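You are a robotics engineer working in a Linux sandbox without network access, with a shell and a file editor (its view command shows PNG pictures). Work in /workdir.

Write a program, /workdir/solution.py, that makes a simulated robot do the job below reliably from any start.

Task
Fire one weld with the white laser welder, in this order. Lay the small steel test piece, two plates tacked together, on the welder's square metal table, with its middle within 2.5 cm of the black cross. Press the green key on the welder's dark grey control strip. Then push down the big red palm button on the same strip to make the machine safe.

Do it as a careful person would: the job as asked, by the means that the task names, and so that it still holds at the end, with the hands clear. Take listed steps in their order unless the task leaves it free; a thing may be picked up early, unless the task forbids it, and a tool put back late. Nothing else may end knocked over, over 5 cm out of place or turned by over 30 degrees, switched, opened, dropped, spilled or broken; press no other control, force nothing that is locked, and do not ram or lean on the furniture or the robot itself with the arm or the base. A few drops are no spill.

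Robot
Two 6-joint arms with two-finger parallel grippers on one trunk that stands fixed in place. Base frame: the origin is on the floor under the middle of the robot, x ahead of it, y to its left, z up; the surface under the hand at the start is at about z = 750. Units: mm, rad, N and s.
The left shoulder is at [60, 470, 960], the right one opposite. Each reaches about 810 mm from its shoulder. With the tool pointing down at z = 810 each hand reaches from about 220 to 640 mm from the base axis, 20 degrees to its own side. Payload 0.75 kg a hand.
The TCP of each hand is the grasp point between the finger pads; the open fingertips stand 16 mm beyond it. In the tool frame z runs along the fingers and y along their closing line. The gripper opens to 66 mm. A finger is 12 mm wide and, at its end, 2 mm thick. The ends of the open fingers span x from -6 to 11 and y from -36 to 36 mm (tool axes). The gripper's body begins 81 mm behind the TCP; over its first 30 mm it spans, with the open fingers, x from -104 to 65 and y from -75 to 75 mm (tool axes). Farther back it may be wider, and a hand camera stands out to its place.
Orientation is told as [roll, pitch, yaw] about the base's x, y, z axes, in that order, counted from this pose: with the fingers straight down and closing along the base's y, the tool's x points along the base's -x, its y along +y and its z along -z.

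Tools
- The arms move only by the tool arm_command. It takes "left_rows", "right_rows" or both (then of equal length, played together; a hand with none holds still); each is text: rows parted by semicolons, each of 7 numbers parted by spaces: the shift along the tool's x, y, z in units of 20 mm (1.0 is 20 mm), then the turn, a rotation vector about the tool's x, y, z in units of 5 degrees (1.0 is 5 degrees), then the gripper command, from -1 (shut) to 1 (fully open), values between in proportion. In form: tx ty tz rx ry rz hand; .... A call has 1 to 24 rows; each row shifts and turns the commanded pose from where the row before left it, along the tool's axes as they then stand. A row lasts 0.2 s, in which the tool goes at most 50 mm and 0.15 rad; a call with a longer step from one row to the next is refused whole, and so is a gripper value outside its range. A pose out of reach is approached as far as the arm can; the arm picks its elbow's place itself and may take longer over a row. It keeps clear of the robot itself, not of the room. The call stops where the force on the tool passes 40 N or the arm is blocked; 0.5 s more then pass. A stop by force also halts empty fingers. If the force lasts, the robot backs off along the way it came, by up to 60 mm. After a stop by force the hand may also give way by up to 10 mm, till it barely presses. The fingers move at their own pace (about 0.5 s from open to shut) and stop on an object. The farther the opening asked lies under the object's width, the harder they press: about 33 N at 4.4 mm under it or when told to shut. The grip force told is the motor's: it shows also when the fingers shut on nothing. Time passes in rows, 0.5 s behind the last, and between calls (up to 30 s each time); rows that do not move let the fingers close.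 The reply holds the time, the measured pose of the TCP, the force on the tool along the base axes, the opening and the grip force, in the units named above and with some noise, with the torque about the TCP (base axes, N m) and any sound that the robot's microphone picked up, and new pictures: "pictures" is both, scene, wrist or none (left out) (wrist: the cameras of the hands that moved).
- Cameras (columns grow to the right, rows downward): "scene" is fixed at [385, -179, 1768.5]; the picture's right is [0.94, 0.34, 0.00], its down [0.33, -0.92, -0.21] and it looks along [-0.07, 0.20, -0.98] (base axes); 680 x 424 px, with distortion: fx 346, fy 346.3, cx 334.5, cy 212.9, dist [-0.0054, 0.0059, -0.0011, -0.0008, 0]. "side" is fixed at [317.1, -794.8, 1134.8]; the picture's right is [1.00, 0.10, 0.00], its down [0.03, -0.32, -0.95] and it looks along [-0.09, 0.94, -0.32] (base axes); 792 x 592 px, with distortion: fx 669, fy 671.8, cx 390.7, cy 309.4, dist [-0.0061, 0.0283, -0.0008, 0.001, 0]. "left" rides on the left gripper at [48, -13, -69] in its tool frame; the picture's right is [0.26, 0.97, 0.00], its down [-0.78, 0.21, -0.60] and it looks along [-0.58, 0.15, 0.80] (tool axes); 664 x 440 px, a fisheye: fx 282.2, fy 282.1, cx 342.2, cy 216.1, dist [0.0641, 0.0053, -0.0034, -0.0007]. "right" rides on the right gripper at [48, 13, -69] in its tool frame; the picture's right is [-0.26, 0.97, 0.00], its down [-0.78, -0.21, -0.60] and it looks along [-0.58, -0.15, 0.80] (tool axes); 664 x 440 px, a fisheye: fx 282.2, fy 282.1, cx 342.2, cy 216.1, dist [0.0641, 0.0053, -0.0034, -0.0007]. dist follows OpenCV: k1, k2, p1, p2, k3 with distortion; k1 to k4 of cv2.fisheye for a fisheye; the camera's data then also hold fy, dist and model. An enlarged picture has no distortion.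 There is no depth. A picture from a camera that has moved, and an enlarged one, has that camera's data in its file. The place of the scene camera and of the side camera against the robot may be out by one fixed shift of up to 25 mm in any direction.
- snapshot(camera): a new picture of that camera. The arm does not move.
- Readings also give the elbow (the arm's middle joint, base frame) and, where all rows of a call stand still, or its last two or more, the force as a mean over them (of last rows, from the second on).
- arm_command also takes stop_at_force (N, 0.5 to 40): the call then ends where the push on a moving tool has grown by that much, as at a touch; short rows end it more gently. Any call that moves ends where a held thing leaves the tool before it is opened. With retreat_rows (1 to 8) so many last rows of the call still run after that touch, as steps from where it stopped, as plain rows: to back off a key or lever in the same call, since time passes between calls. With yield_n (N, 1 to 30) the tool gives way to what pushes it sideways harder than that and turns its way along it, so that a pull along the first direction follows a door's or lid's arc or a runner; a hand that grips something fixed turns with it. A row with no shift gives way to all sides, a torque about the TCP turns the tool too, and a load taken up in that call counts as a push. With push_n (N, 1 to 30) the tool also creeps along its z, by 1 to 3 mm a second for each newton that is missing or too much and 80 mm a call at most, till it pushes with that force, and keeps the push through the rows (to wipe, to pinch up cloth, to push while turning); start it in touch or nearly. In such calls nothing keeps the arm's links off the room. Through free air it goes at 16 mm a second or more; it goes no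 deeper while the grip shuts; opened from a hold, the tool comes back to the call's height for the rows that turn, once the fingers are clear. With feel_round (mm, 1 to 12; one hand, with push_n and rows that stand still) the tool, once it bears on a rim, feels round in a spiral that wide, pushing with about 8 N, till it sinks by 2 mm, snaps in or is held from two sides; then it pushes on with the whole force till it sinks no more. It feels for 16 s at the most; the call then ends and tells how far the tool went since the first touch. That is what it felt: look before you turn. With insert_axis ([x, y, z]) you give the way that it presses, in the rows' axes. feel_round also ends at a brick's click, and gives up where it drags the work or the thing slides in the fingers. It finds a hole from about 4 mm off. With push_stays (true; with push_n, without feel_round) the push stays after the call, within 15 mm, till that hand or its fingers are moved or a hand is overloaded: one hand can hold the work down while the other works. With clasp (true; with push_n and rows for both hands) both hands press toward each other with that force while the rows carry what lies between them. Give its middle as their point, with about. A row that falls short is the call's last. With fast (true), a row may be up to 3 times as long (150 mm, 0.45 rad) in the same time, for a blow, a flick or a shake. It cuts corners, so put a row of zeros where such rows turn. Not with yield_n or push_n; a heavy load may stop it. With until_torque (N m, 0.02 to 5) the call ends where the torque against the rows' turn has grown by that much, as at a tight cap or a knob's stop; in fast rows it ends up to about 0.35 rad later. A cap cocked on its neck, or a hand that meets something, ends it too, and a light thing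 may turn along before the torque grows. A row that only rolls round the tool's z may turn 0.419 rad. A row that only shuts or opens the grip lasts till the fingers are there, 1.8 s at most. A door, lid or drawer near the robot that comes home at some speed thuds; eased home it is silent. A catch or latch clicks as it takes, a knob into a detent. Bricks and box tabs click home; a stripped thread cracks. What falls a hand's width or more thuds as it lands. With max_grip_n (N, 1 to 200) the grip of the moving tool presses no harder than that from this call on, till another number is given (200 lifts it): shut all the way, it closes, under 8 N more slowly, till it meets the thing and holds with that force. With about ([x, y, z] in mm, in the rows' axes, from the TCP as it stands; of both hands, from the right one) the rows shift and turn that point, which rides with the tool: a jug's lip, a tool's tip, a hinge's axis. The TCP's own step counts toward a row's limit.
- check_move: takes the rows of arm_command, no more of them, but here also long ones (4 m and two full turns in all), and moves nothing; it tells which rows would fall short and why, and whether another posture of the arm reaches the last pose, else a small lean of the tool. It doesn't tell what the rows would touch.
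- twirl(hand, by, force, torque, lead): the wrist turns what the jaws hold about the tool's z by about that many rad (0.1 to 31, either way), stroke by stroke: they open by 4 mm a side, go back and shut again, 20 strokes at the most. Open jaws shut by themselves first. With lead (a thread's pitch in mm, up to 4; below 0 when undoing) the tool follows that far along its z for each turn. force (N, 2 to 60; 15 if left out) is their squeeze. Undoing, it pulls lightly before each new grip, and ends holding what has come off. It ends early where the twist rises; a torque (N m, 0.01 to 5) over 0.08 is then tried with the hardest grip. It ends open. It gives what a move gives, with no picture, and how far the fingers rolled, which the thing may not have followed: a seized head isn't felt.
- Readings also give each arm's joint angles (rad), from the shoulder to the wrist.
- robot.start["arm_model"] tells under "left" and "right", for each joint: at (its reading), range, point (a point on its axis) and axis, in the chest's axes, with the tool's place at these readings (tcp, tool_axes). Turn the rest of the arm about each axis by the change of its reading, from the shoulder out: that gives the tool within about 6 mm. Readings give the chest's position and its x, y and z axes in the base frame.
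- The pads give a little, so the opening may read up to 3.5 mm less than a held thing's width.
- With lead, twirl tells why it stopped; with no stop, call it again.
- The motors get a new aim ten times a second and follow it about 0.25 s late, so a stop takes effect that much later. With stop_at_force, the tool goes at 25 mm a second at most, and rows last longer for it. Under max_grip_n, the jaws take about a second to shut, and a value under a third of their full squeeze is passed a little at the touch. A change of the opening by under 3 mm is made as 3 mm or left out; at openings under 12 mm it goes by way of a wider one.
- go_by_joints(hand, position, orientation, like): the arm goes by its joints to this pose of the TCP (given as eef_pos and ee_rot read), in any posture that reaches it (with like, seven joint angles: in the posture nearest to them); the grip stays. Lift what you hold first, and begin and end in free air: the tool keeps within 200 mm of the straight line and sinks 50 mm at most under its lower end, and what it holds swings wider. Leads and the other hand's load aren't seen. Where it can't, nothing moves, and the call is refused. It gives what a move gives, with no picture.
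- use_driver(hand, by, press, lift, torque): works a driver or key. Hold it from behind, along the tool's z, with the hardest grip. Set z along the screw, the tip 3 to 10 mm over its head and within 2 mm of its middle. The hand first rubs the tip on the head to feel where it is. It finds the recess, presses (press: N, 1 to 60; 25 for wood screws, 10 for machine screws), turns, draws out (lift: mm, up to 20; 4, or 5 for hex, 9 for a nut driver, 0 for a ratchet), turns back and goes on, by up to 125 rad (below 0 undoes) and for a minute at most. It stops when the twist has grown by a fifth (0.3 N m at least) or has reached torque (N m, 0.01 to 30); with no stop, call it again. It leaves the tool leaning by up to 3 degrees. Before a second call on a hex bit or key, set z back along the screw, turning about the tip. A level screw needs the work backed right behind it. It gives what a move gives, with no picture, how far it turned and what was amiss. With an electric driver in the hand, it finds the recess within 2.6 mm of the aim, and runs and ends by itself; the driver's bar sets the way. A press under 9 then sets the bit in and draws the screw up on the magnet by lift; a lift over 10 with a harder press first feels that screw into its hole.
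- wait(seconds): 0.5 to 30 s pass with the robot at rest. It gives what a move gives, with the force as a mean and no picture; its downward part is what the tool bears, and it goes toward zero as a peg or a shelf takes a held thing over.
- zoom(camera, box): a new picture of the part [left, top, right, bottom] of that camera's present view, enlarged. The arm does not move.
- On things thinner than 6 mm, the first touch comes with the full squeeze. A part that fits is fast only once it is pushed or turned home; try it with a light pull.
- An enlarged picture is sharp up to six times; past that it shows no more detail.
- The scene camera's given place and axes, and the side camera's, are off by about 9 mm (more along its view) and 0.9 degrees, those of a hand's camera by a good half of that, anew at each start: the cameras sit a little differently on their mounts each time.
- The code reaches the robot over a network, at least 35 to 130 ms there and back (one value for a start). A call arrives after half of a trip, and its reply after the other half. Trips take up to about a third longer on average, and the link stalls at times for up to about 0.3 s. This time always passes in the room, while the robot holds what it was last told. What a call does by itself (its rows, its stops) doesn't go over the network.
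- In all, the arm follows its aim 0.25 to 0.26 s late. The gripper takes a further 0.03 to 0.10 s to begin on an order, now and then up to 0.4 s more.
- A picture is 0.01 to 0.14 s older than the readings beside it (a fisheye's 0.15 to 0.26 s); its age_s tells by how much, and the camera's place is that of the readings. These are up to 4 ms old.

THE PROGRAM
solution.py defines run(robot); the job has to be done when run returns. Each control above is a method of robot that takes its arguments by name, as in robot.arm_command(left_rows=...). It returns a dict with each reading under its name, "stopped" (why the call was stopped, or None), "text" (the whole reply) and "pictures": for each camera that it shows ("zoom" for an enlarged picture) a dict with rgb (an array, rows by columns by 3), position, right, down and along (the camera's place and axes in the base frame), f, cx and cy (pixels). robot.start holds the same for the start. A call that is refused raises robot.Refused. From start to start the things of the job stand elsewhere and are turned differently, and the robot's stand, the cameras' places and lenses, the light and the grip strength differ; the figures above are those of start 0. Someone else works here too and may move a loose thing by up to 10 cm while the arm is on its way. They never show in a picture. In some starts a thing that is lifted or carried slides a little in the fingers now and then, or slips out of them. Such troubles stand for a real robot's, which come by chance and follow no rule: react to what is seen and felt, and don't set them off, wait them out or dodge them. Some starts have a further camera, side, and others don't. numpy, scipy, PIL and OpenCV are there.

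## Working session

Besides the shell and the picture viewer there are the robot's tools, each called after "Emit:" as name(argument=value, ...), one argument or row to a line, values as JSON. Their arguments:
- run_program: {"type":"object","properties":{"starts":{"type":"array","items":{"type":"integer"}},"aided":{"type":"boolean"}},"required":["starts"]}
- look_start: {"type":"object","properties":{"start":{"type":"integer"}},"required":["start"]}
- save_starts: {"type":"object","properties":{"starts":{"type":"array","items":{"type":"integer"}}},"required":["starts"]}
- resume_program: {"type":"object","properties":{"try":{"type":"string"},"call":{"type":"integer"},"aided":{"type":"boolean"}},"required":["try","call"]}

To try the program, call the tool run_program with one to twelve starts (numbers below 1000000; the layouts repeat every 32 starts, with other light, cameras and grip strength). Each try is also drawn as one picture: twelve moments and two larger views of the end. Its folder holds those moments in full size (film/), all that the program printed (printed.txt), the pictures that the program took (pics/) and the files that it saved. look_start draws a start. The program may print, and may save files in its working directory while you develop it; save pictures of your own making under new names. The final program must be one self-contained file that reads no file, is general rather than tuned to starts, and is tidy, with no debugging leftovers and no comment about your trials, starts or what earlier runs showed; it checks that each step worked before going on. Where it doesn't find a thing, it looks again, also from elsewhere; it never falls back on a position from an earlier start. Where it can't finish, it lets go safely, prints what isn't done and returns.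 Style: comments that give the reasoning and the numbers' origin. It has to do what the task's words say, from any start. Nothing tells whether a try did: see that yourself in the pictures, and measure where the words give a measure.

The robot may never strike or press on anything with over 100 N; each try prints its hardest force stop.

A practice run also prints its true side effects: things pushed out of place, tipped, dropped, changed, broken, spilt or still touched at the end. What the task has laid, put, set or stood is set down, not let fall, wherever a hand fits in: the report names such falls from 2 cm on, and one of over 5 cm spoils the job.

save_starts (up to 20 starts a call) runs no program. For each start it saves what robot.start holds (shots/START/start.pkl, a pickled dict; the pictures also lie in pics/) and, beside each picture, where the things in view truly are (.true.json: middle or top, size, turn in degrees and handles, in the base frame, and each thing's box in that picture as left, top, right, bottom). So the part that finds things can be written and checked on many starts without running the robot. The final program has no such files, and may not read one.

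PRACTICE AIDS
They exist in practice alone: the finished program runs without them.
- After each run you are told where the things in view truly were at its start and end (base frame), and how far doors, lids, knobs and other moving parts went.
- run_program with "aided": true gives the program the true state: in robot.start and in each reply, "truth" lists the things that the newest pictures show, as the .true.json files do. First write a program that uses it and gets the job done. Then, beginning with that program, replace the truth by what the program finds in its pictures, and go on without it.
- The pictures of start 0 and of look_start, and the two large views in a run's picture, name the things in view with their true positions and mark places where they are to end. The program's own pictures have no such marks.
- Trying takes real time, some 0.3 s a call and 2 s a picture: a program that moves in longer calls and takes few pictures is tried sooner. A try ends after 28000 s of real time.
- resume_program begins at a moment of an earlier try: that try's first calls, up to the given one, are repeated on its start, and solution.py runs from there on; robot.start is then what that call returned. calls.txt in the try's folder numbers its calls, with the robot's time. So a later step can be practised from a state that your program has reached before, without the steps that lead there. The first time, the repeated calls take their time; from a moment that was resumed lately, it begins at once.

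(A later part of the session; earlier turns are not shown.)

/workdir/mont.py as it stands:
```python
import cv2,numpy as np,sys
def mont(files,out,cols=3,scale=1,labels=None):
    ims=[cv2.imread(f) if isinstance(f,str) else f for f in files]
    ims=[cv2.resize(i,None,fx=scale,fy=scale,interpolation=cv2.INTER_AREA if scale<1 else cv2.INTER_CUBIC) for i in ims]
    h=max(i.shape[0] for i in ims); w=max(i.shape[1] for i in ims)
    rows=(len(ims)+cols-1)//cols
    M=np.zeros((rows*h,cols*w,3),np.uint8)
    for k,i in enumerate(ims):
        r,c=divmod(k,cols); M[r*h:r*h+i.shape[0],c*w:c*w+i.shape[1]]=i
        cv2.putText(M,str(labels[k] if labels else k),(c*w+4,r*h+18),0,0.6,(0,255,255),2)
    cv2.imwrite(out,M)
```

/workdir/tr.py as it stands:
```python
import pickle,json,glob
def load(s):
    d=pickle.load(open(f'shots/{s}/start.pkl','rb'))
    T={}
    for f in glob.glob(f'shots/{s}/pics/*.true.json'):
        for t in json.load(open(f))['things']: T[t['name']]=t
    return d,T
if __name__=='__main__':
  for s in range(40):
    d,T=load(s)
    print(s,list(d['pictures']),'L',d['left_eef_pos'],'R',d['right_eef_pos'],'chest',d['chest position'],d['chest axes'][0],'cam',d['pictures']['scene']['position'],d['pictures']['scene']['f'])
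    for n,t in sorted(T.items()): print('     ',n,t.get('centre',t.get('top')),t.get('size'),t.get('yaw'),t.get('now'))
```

View /workdir/v/sc1.png

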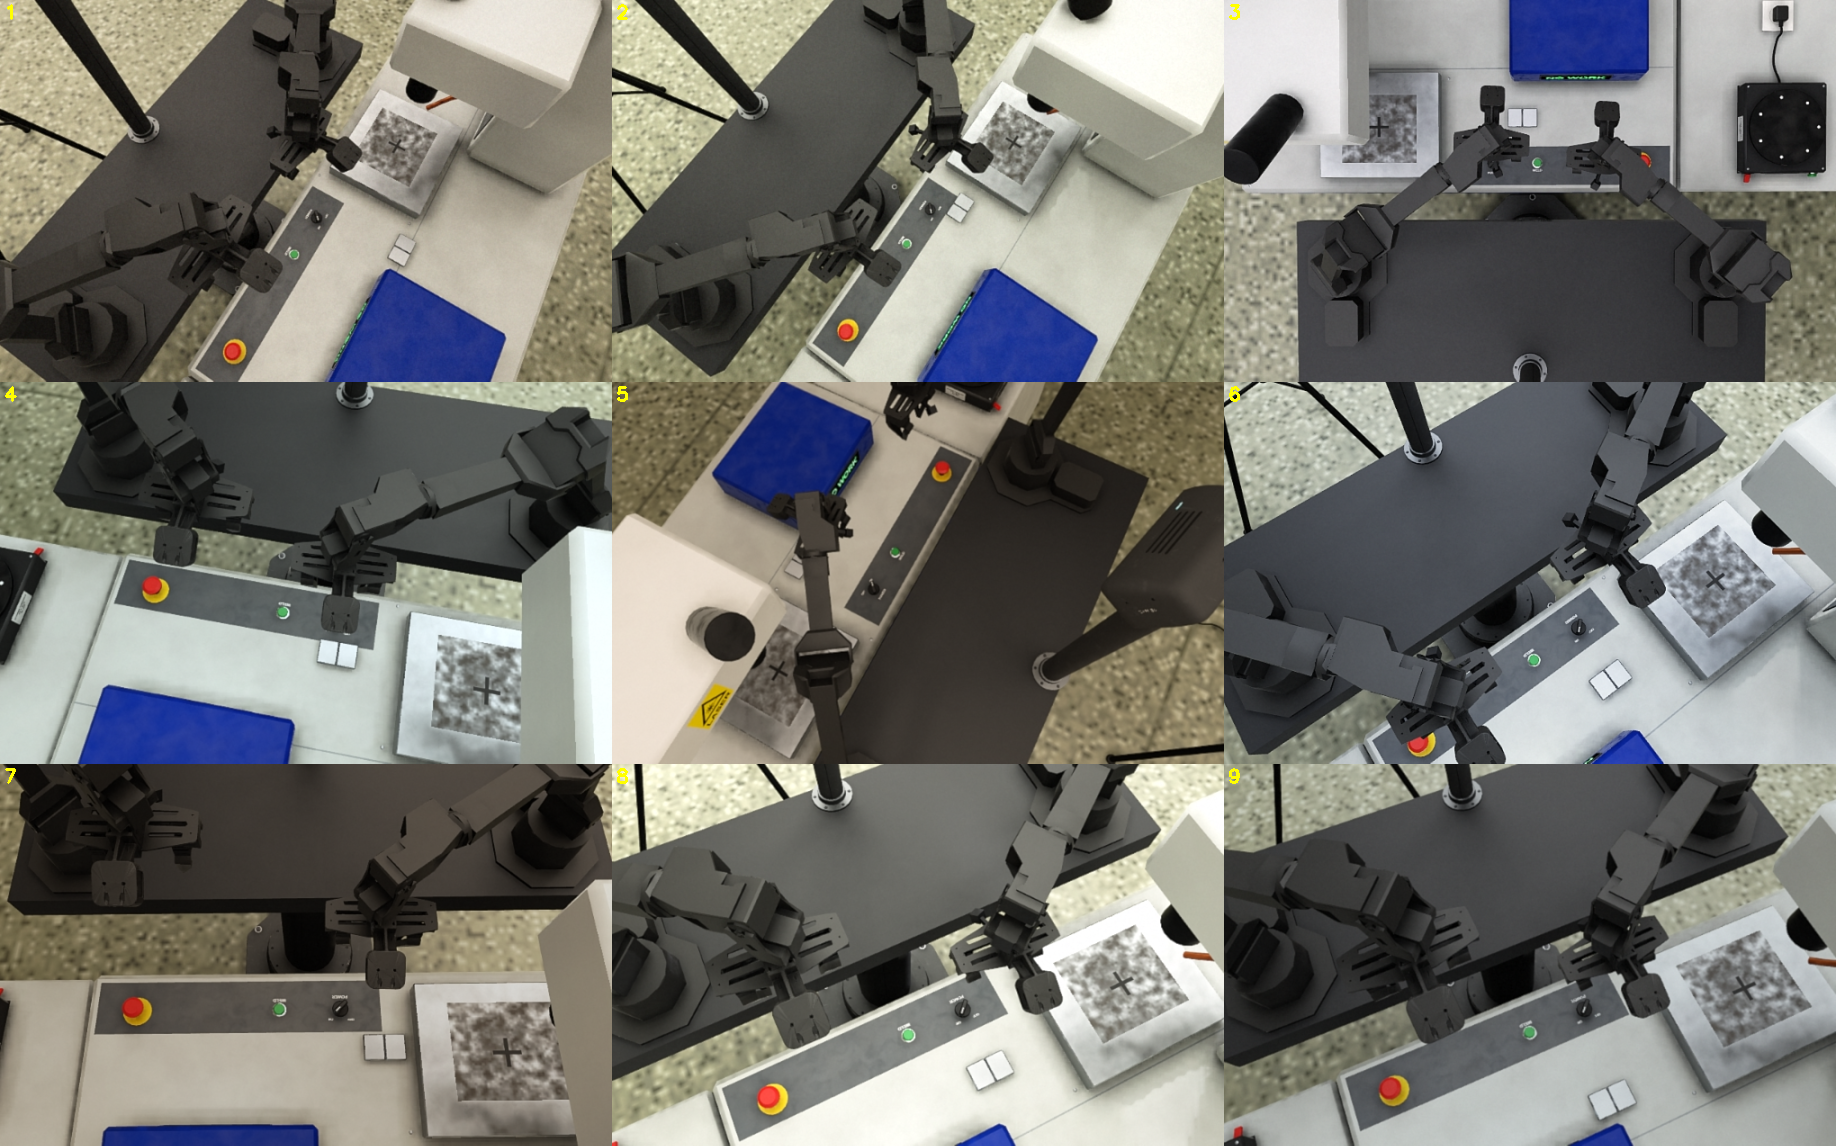

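View /workdir/v/sc10.png

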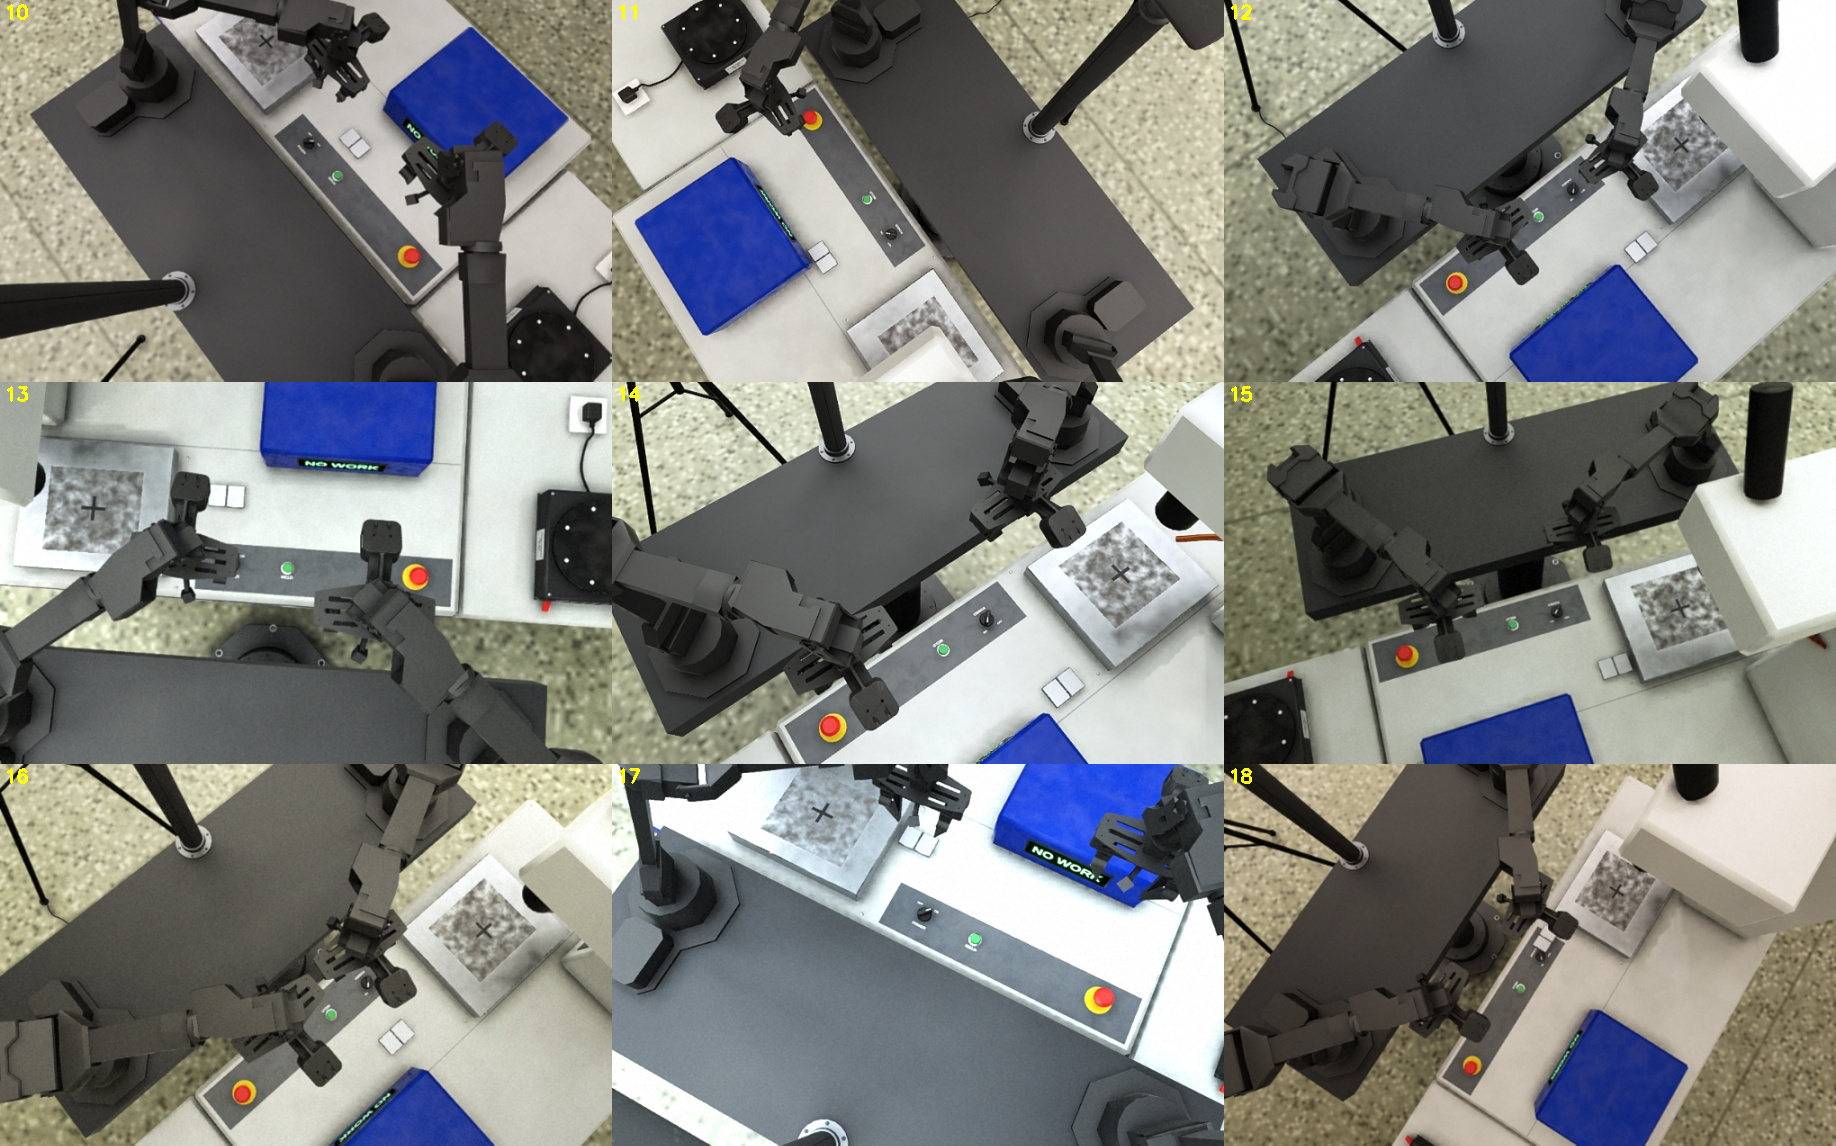

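```bash
cd /workdir; python3 -c "
from mont import *
from tr import *
for s in range(40):
    d,T=load(s); p=d['pictures']['side']; print(s,p['position'],p['along'],p['f'],T['laser welder table']['top'][:2])
S=[1,2,3,5,10,11]
mont([f'shots/{s}/pics/000_side.png' for s in S],f'v/sd.png',3,0.8,S)
"
```

```text
0 [ 317.1 -794.8 1134.8] [-0.0928  0.9414 -0.3243] 669.0 [470.0, 350.0]
1 [1114.2 -204.  1290.4] [-0.8678  0.1967 -0.4563] 755.3 [420.0, 350.0]
2 [1450.7  345.  1210.2] [-0.9362 -0.2592 -0.2374] 809.2 [470.0, 350.0]
3 [ 395.9 -752.  1134.4] [-0.2477  0.9162 -0.3151] 687.5 [420.0, 400.0]
4 [ 959.9 -415.7 1168.4] [-0.8275  0.4681 -0.3101] 746.5 [420.0, 350.0]
5 [1049.2  -80.5 1286.9] [-0.8868  0.0307 -0.4611] 709.5 [370.0, 300.0]
6 [1379.1  -45.4 1415.8] [-0.9091  0.0452 -0.4142] 809.2 [420.0, 350.0]
7 [1136.4  100.6 1194.7] [-0.943  -0.0926 -0.3198] 683.8 [470.0, 350.0]
8 [1014.   391.4 1167. ] [-0.8659 -0.3946 -0.3074] 753.3 [420.0, 350.0]
9 [1088.     6.7 1294.3] [-0.894  -0.0051 -0.448 ] 704.3 [420.0, 350.0]
10 [ 920.9 -827.3 1337.5] [-0.6123  0.6878 -0.3899] 809.2 [370.0, 400.0]
11 [1579.1  388.4 1331.2] [-0.9221 -0.2597 -0.2869] 809.2 [370.0, 300.0]
12 [1058.3  401.3 1114.7] [-0.8507 -0.4653 -0.2445] 809.2 [420.0, 300.0]
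13 [ 224.  -788.5 1159.5] [ 0.0755  0.9303 -0.3591] 706.7 [470.0, 350.0]
14 [1061.2  447.5 1130.9] [-0.8657 -0.4308 -0.2547] 809.2 [420.0, 350.0]
15 [ 354.2 -829.2 1181. ] [-0.1537  0.902  -0.4034] 697.4 [420.0, 300.0]
16 [ 681.9 -687.1 1075.6] [-0.5609  0.8054 -0.1917] 723.3 [420.0, 400.0]
17 [1025.9 -116.8 1260.7] [-0.9016  0.1227 -0.4148] 695.2 [370.0, 350.0]
18 [ 909.2 -532.1 1277.5] [-0.6708  0.5587 -0.4878] 737.1 [520.0, 350.0]
19 [ 664.4 -738.3 1077.1] [-0.4979  0.8423 -0.2064] 676.3 [470.0, 350.0]
20 [  354.5 -1160.7  1297.3] [-0.1092  0.9216 -0.3725] 809.2 [420.0, 300.0]
21 [ 428.7 -842.9 1089.4] [-0.2339  0.943  -0.2367] 653.7 [420.0, 300.0]
22 [ 324.2 -833.7 1222.4] [-0.1446  0.8802 -0.4521] 706.9 [420.0, 300.0]
23 [1015.4   -4.8 1263. ] [-0.9117 -0.0265 -0.41  ] 706.2 [370.0, 300.0]
24 [  778.6 -1012.5  1180.8] [-0.4728  0.8475 -0.2411] 809.2 [420.0, 400.0]
25 [ 995.2 -391.8 1247.7] [-0.8     0.4279 -0.4206] 736.6 [470.0, 350.0]
26 [  359.2 -1037.4  1418.2] [-0.1243  0.8754 -0.4672] 809.2 [420.0, 400.0]
27 [1029.  -300.4 1161.6] [-0.8994  0.3363 -0.2792] 711.1 [420.0, 350.0]
28 [1181.5   95.1 1198.7] [-0.9363 -0.0791 -0.3421] 757.2 [420.0, 350.0]
29 [ 852.  -653.5 1141.3] [-0.671   0.6783 -0.2995] 758.6 [470.0, 300.0]
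30 [ 537.  -807.7 1137.4] [-0.3765  0.8697 -0.3191] 693.0 [420.0, 300.0]
31 [  14.6 -726.9 1237. ] [ 0.2784  0.8423 -0.4615] 727.5 [370.0, 350.0]
32 [ 898.6 -543.7 1189.9] [-0.7159  0.5939 -0.3671] 755.0 [470.0, 350.0]
33 [1494.    79.8 1364.4] [-0.9251 -0.0479 -0.3766] 809.2 [420.0, 350.0]
34 [1108.4 -196.7 1181.3] [-0.9283  0.222  -0.2982] 685.6 [470.0, 350.0]
35 [1085.3  145.3 1240.9] [-0.9239 -0.0902 -0.3717] 695.0 [420.0, 400.0]
36 [ 587.2 -724.2 1171.9] [-0.46    0.8035 -0.3779] 722.3 [420.0, 350.0]
37 [ 344.6 -847.7 1138.4] [-0.1741  0.9303 -0.3228] 689.2 [370.0, 300.0]
38 [ 535.4 -763.3 1089.4] [-0.4109  0.8811 -0.234 ] 662.7 [420.0, 350.0]
39 [1145.2   29.1 1174.2] [-0.9566 -0.0154 -0.2911] 677.5 [470.0, 350.0]
```

View /workdir/v/sd.png

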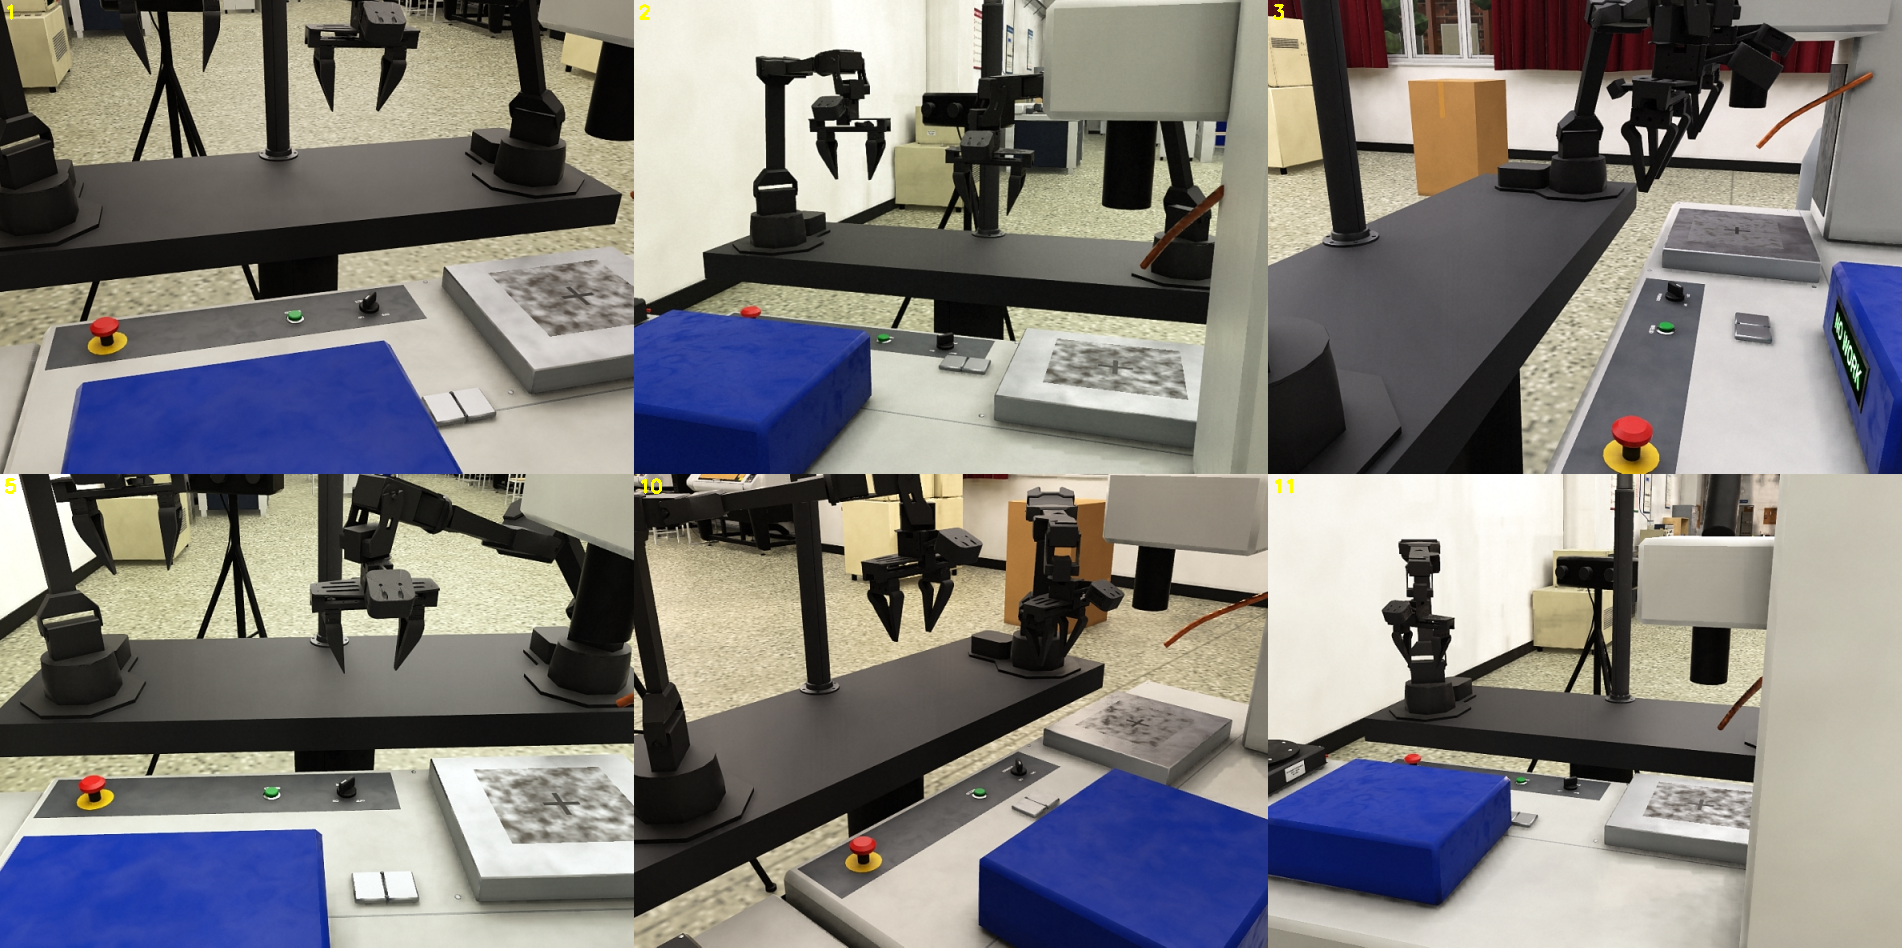

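```bash
cd /workdir; cat > cam.py <<'E'
import numpy as np,cv2
def Rm(p): return np.array([p['right'],p['down'],p['along']],float)
def project(p,P):
    P=np.asarray(P,float); c=(P-np.asarray(p['position']))@Rm(p).T
    d=np.asarray(p.get('dist',np.zeros(5)),float)
    if p.get('model')=='fisheye':
        r=np.hypot(c[...,0],c[...,1])+1e-9; t=np.arctan2(r,c[...,2])
        k=t*(1+d[0]*t**2+d[1]*t**4+d[2]*t**6+d[3]*t**8)/r
        x,y=c[...,0]*k,c[...,1]*k
    else:
        a,b=c[...,0]/c[...,2],c[...,1]/c[...,2]; r2=a*a+b*b
        k=1+d[0]*r2+d[1]*r2**2+d[4]*r2**3
        x=a*k+2*d[2]*a*b+d[3]*(r2+2*a*a); y=b*k+d[2]*(r2+2*b*b)+2*d[3]*a*b
    return np.stack([p['cx']+p['f']*x,p['cy']+p.get('fy',p['f'])*y],-1)
def ray(p,uv):
    uv=np.asarray(uv,float).reshape(-1,1,2)
    K=np.array([[p['f'],0,p['cx']],[0,p.get('fy',p['f']),p['cy']],[0,0,1.]])
    d=np.asarray(p.get('dist',np.zeros(5)),float)
    n=(cv2.fisheye.undistortPoints(uv,K,d) if p.get('model')=='fisheye' else cv2.undistortPoints(uv,K,d)).reshape(-1,2)
    r=np.c_[n,np.ones(len(n))]@Rm(p); return r/np.linalg.norm(r,axis=1,keepdims=True)
def hit(p,uv,v,ax=2):
    r=ray(p,uv); o=np.asarray(p['position']); return o+r*((v-o[ax])/r[:,ax:ax+1])
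E
python3 -c "
from cam import *
from tr import *
np.set_printoptions(precision=0,suppress=True)
d,T=load(0);p=d['pictures']['side']
o=np.array([470,350,0])
for n,uv,y in [('cross',(531,277),350),('lensL',(520,125),350),('lensR',(563,125),350),('lens top',(545,42),350),('pipe tip',(554,175),350),('pipe mid',(590,137),330),('pipe end',(675,88),260),('headfront',(507,40),240),('tab',(455,305),220),('tab',(640,307),220),('tab',(456,252),480)]:
    print(n,hit(p,uv,y,1)-o)
d,T=load(2);p=d['pictures']['side']
def u(x,y): return ((x-634)/.8,y/.8)
for n,uv,x in [('cross',u(1115,367),470),('lensL',u(1103,205),470),('lensR',u(1152,205),470),('pipe tip',u(1146,266),490),('head',u(1045,115),430),('head',u(1055,120),700)]:
    print(n,hit(p,uv,x,0)-o)
from mont import *
S=[13,20,21,26,31,24]
mont([f'shots/{s}/pics/000_side.png' for s in S],f'v/sd.png',3,0.8,S)
"
```

```text
cross [[-19.   0. 808.]]
lensL [[ -54.    0. 1064.]]
lensR [[  15.    0. 1064.]]
lens top [[ -23.    0. 1189.]]
pipe tip [[  7.   0. 984.]]
pipe mid [[  55.  -20. 1047.]]
pipe end [[ 156.  -90. 1122.]]
headfront [[ -89. -110. 1187.]]
tab [[-150. -130.  796.]]
tab [[ 135. -130.  802.]]
tab [[-151.  130.  818.]]
cross [[  0.  -2. 787.]]
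lensL [[   0.  -35. 1042.]]
lensR [[   0.   35. 1045.]]
pipe tip [[ 20.  32. 959.]]
head [[ -40. -130. 1171.]]
head [[ 230.  -86. 1176.]]
```

View /workdir/v/sd.png

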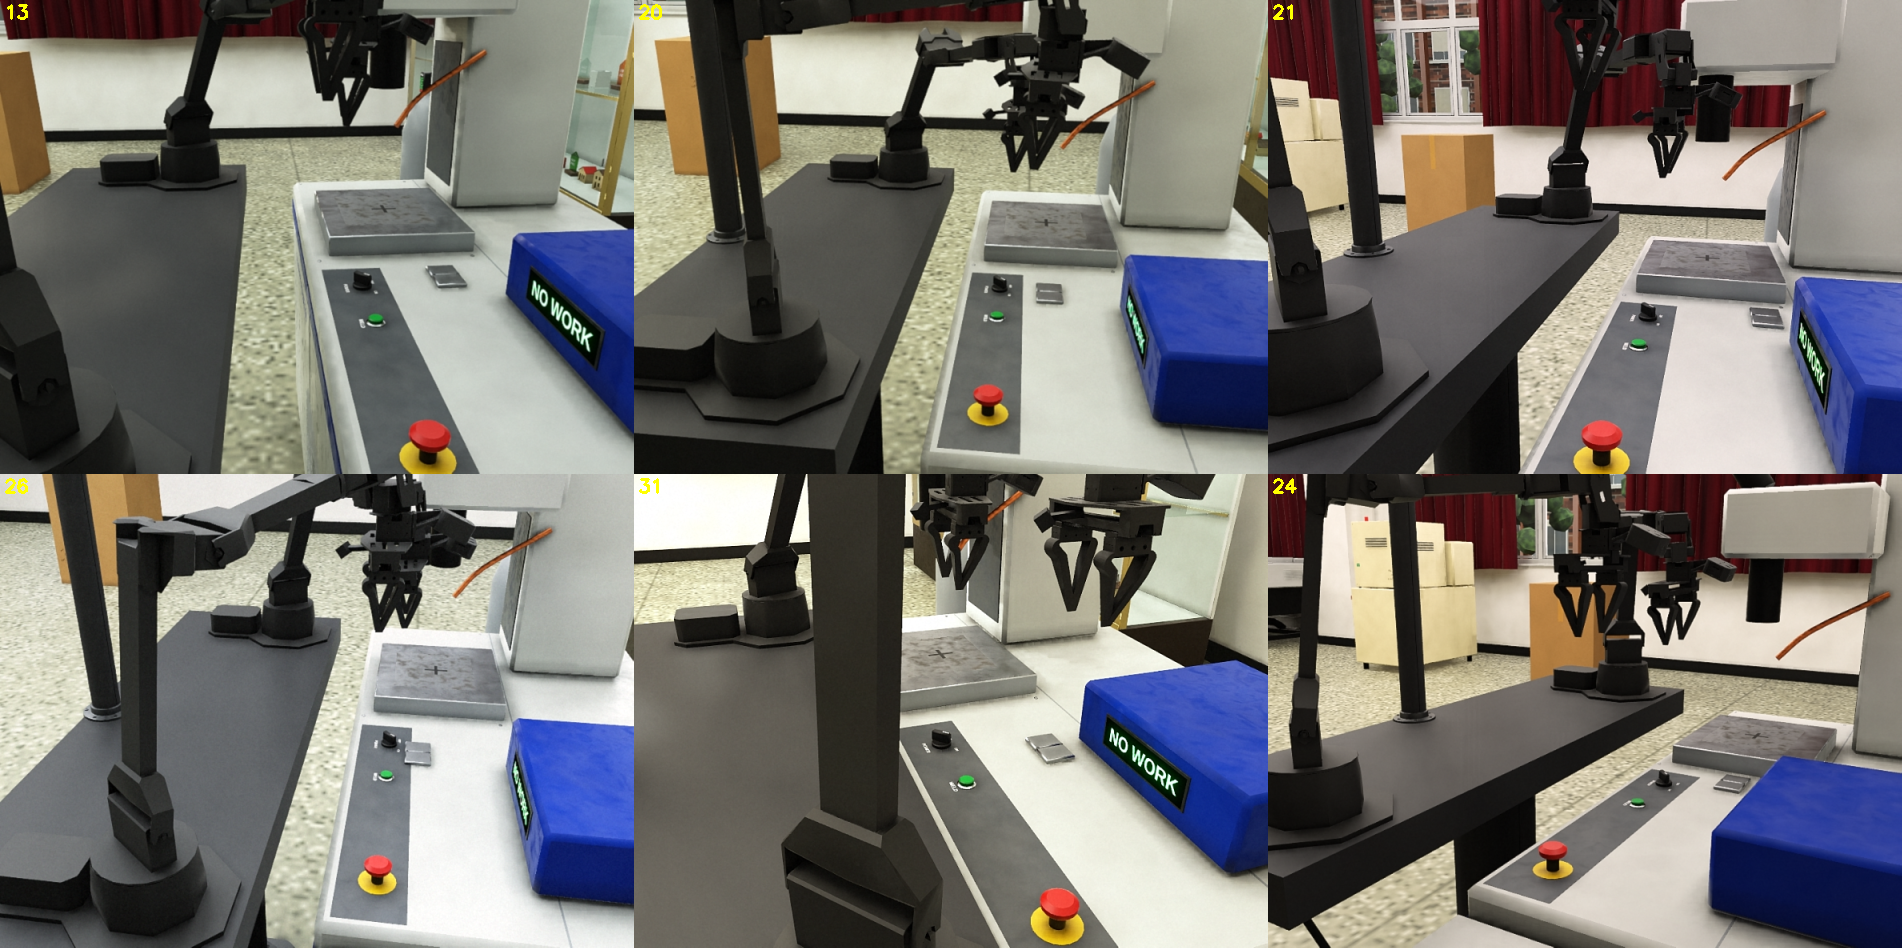

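```bash
cd /workdir; cat > geo.py <<'E'
from cam import *
from tr import *
from mont import *
from scipy.optimize import least_squares
from scipy.spatial.transform import Rotation as Ro
np.set_printoptions(precision=1,suppress=True)
def ortho(p,x0,x1,y0,y1,z,s=1.):
    X,Y=np.meshgrid(np.arange(x1,x0,-s),np.arange(y1,y0,-s),indexing='ij')
    uv=project(p,np.stack([X,Y,np.full_like(X,z)],-1)).astype(np.float32)
    return cv2.remap(p['rgb'],uv[...,0],uv[...,1],cv2.INTER_CUBIC)
def blob(p,kind,P,r=30):
    h=cv2.cvtColor(p['rgb'],cv2.COLOR_RGB2HSV); H,S,V=[h[...,i].astype(int) for i in range(3)]
    m={'g':(H>55)&(H<85)&(S>90)&(V>50),'r':((H<8)|(H>172))&(S>130)&(V>70)}[kind]
    n,l,st,c=cv2.connectedComponentsWithStats(m.astype(np.uint8)); u=project(p,P)
    k=[i for i in range(1,n) if np.linalg.norm(c[i]-u)<r and st[i,4]>10]
    return c[max(k,key=lambda i:st[i,4])] if k else None
def moved(p,x):
    q=dict(p); R=Ro.from_rotvec(x[:3]).as_matrix()
    for k in('right','down','along'): q[k]=R@p[k]
    q['position']=p['position']+x[3:]; return q
def fix(p,o):
    P=np.array([o+[-90,-420,759],o+[-90,-700,776]]); u=[blob(p,'g',P[0],40),blob(p,'r',P[1],60)]
    if u[0] is None or u[1] is None: return None
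    f=lambda x:np.r_[(project(moved(p,x),P)-u).ravel(),x[:3]/.01,x[3:]/10]
    return moved(p,least_squares(f,np.zeros(6)).x)
if __name__=='__main__':
    A=[];B=[];pipes=[]
    for s in range(40):
        d,T=load(s); o=np.array(T['laser welder table']['top'])*[1,1,0]
        p=fix(d['pictures']['scene'],o)
        if p:
            A.append(ortho(p,o[0]-200,o[0]+300,o[1]-850,o[1]+250,750)); B.append(ortho(p,o[0]-200,o[0]+300,o[1]-850,o[1]+250,790))
        p=fix(d['pictures']['side'],o)
        if p:
            h=cv2.cvtColor(p['rgb'],cv2.COLOR_RGB2HSV); m=(h[...,0]>5)&(h[...,0]<15)&(h[...,1]>150)&(h[...,2]>60)
            n,l,st,c=cv2.connectedComponentsWithStats(m.astype(np.uint8)); u=project(p,o+[40,-20,980])
            for i in range(1,n):
                ys,xs=np.nonzero(l==i)
                if len(xs)>100 and np.hypot(xs-u[0],ys-u[1]).min()<40:
                    k=ys>=ys.max()-3; pipes.append((p,o,np.array([xs[k].mean(),ys[k].mean()]),np.c_[xs,ys][::10]))
    f=lambda x:np.concatenate([project(p,o+x)-u for p,o,u,_ in pipes])
    r=least_squares(f,[30,0,960],loss='cauchy'); print('tip',r.x,len(pipes),np.median(abs(r.fun)))
    def g(x):
        t=np.linspace(0,1,60)[:,None]; P=np.r_[r.x+(x[:3]-r.x)*t,x[:3]+(np.r_[x[3:],1110]-x[:3])*t]
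        return np.concatenate([np.linalg.norm(project(p,o+P)[None]-px[:,None],axis=2).min(1) for p,o,u,px in pipes])
    r2=least_squares(g,[60,-40,1020,180,-100],loss='cauchy',f_scale=3); print(r2.x,np.median(r2.fun))
    out=[]
    for M in (A,B):
        M=np.array(M,float); M[M.sum(-1)==0]=np.nan; im=np.nanpercentile(M,60,axis=0); im=np.nan_to_num(im).astype(np.uint8)[...,::-1]
        im=cv2.resize(im,None,fx=1.5,fy=1.5)
        for y in range(-800,250,100): c=int((250-y)*1.5); cv2.line(im,(c,0),(c,800),(0,160,255),1); cv2.putText(im,str(y),(c,12),0,.45,(0,0,255),1)
        for x in range(-100,300,100): c=int((300-x)*1.5); cv2.line(im,(0,c),(1700,c),(0,160,255),1); cv2.putText(im,str(x),(0,c),0,.45,(0,0,255),1)
        out.append(im)
    cv2.imwrite('v/o.png',np.vstack(out))
E
python3 geo.py 2>&1 | grep -v -i warn
```

```text
tip [ 33.3  27.4 966.4] 29 0.9855427007520063
[  71.8   44.7 1013.6  234.9   85.5] 1.8182100214769856
```

View /workdir/v/o.png

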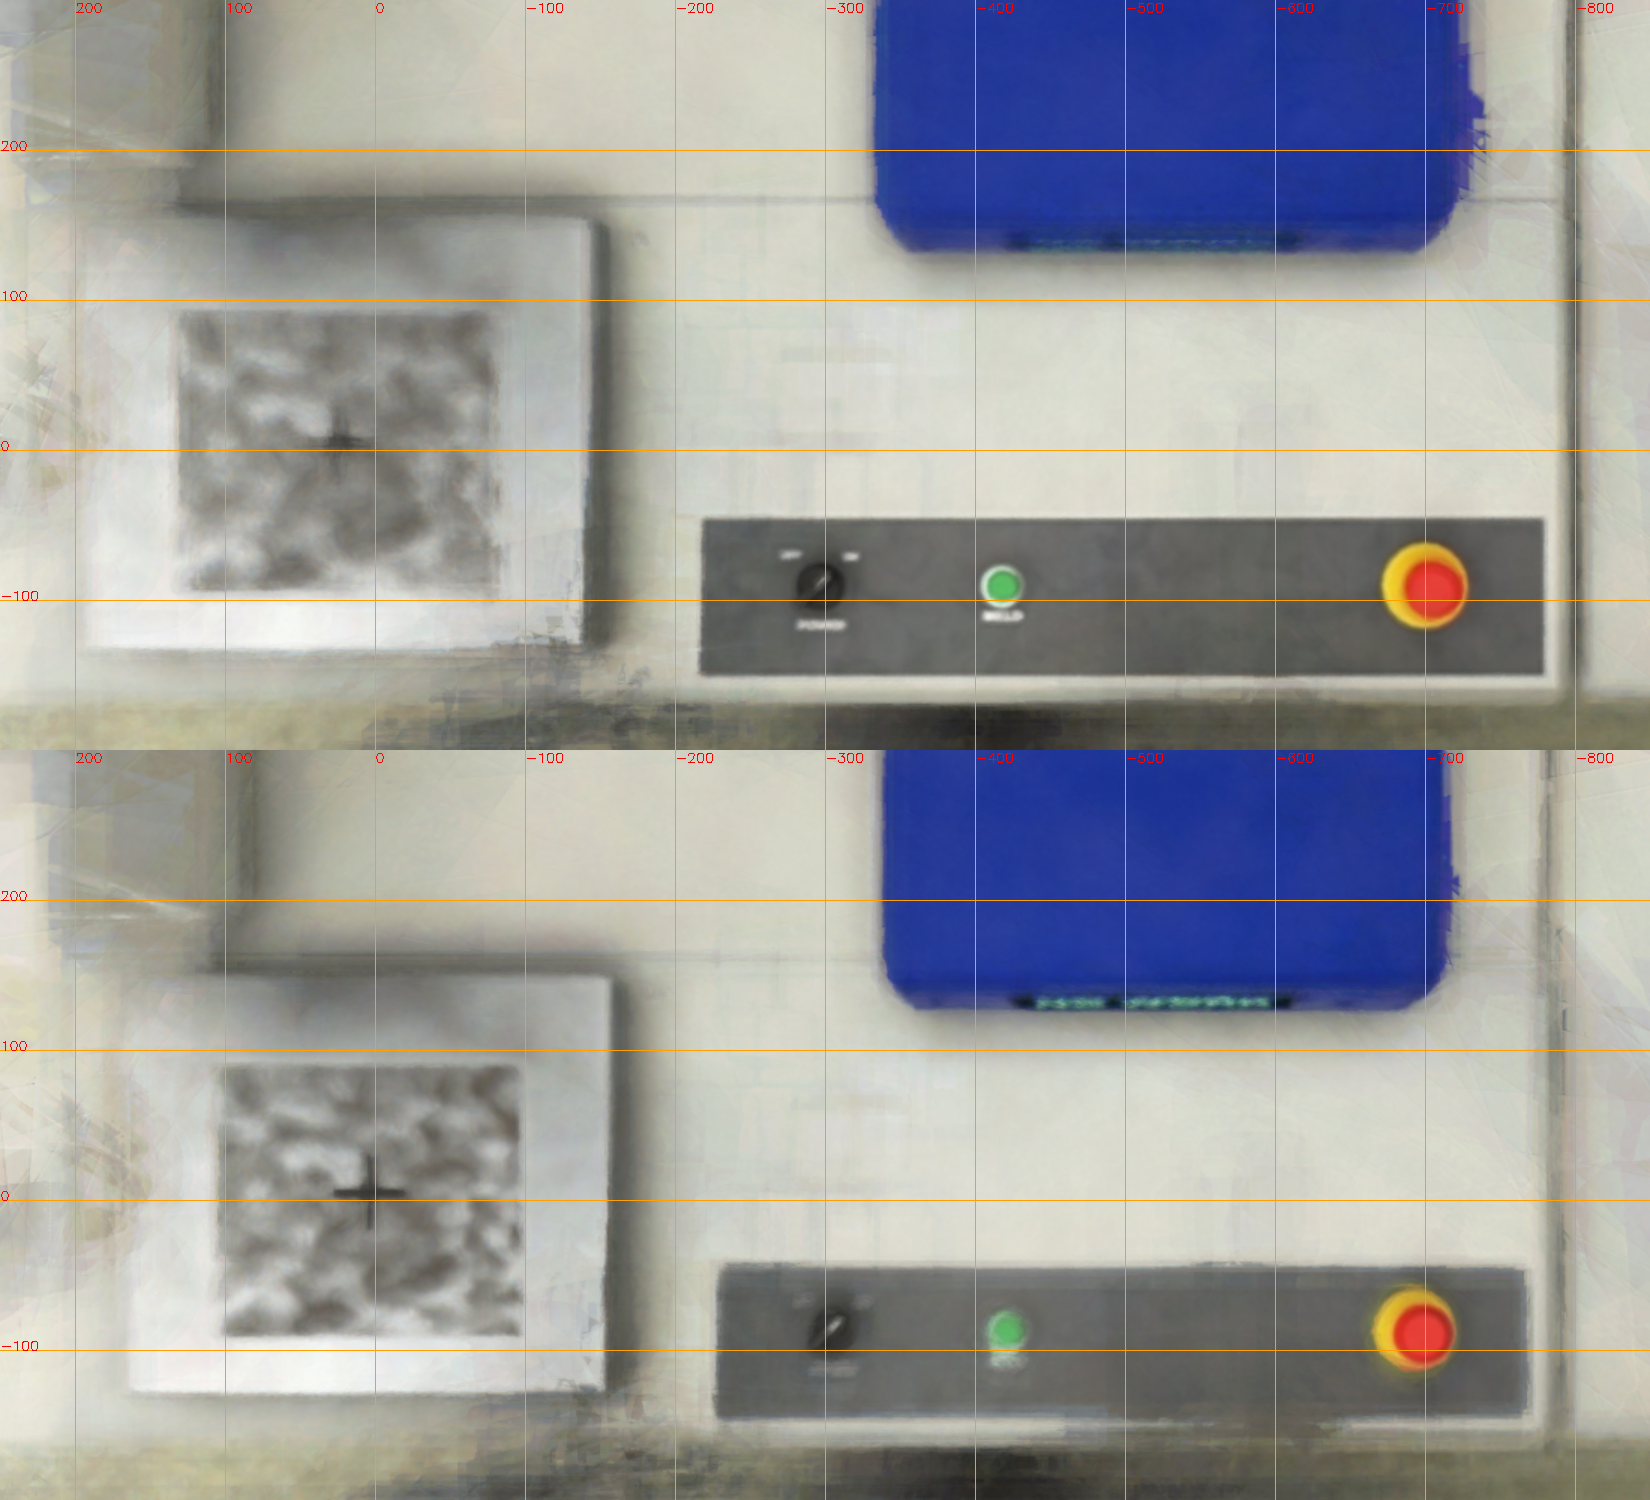

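```bash
cd /workdir; python3 -c "
from mont import *
S=[1,5,11,15,17,18]
mont([f'shots/{s}/pics/000_left.png' for s in S]+[f'shots/{s}/pics/000_right.png' for s in (11,17,27)],f'v/sd.png',3,0.9,S+[11,17,27])
"
```

```text
(no output)
```

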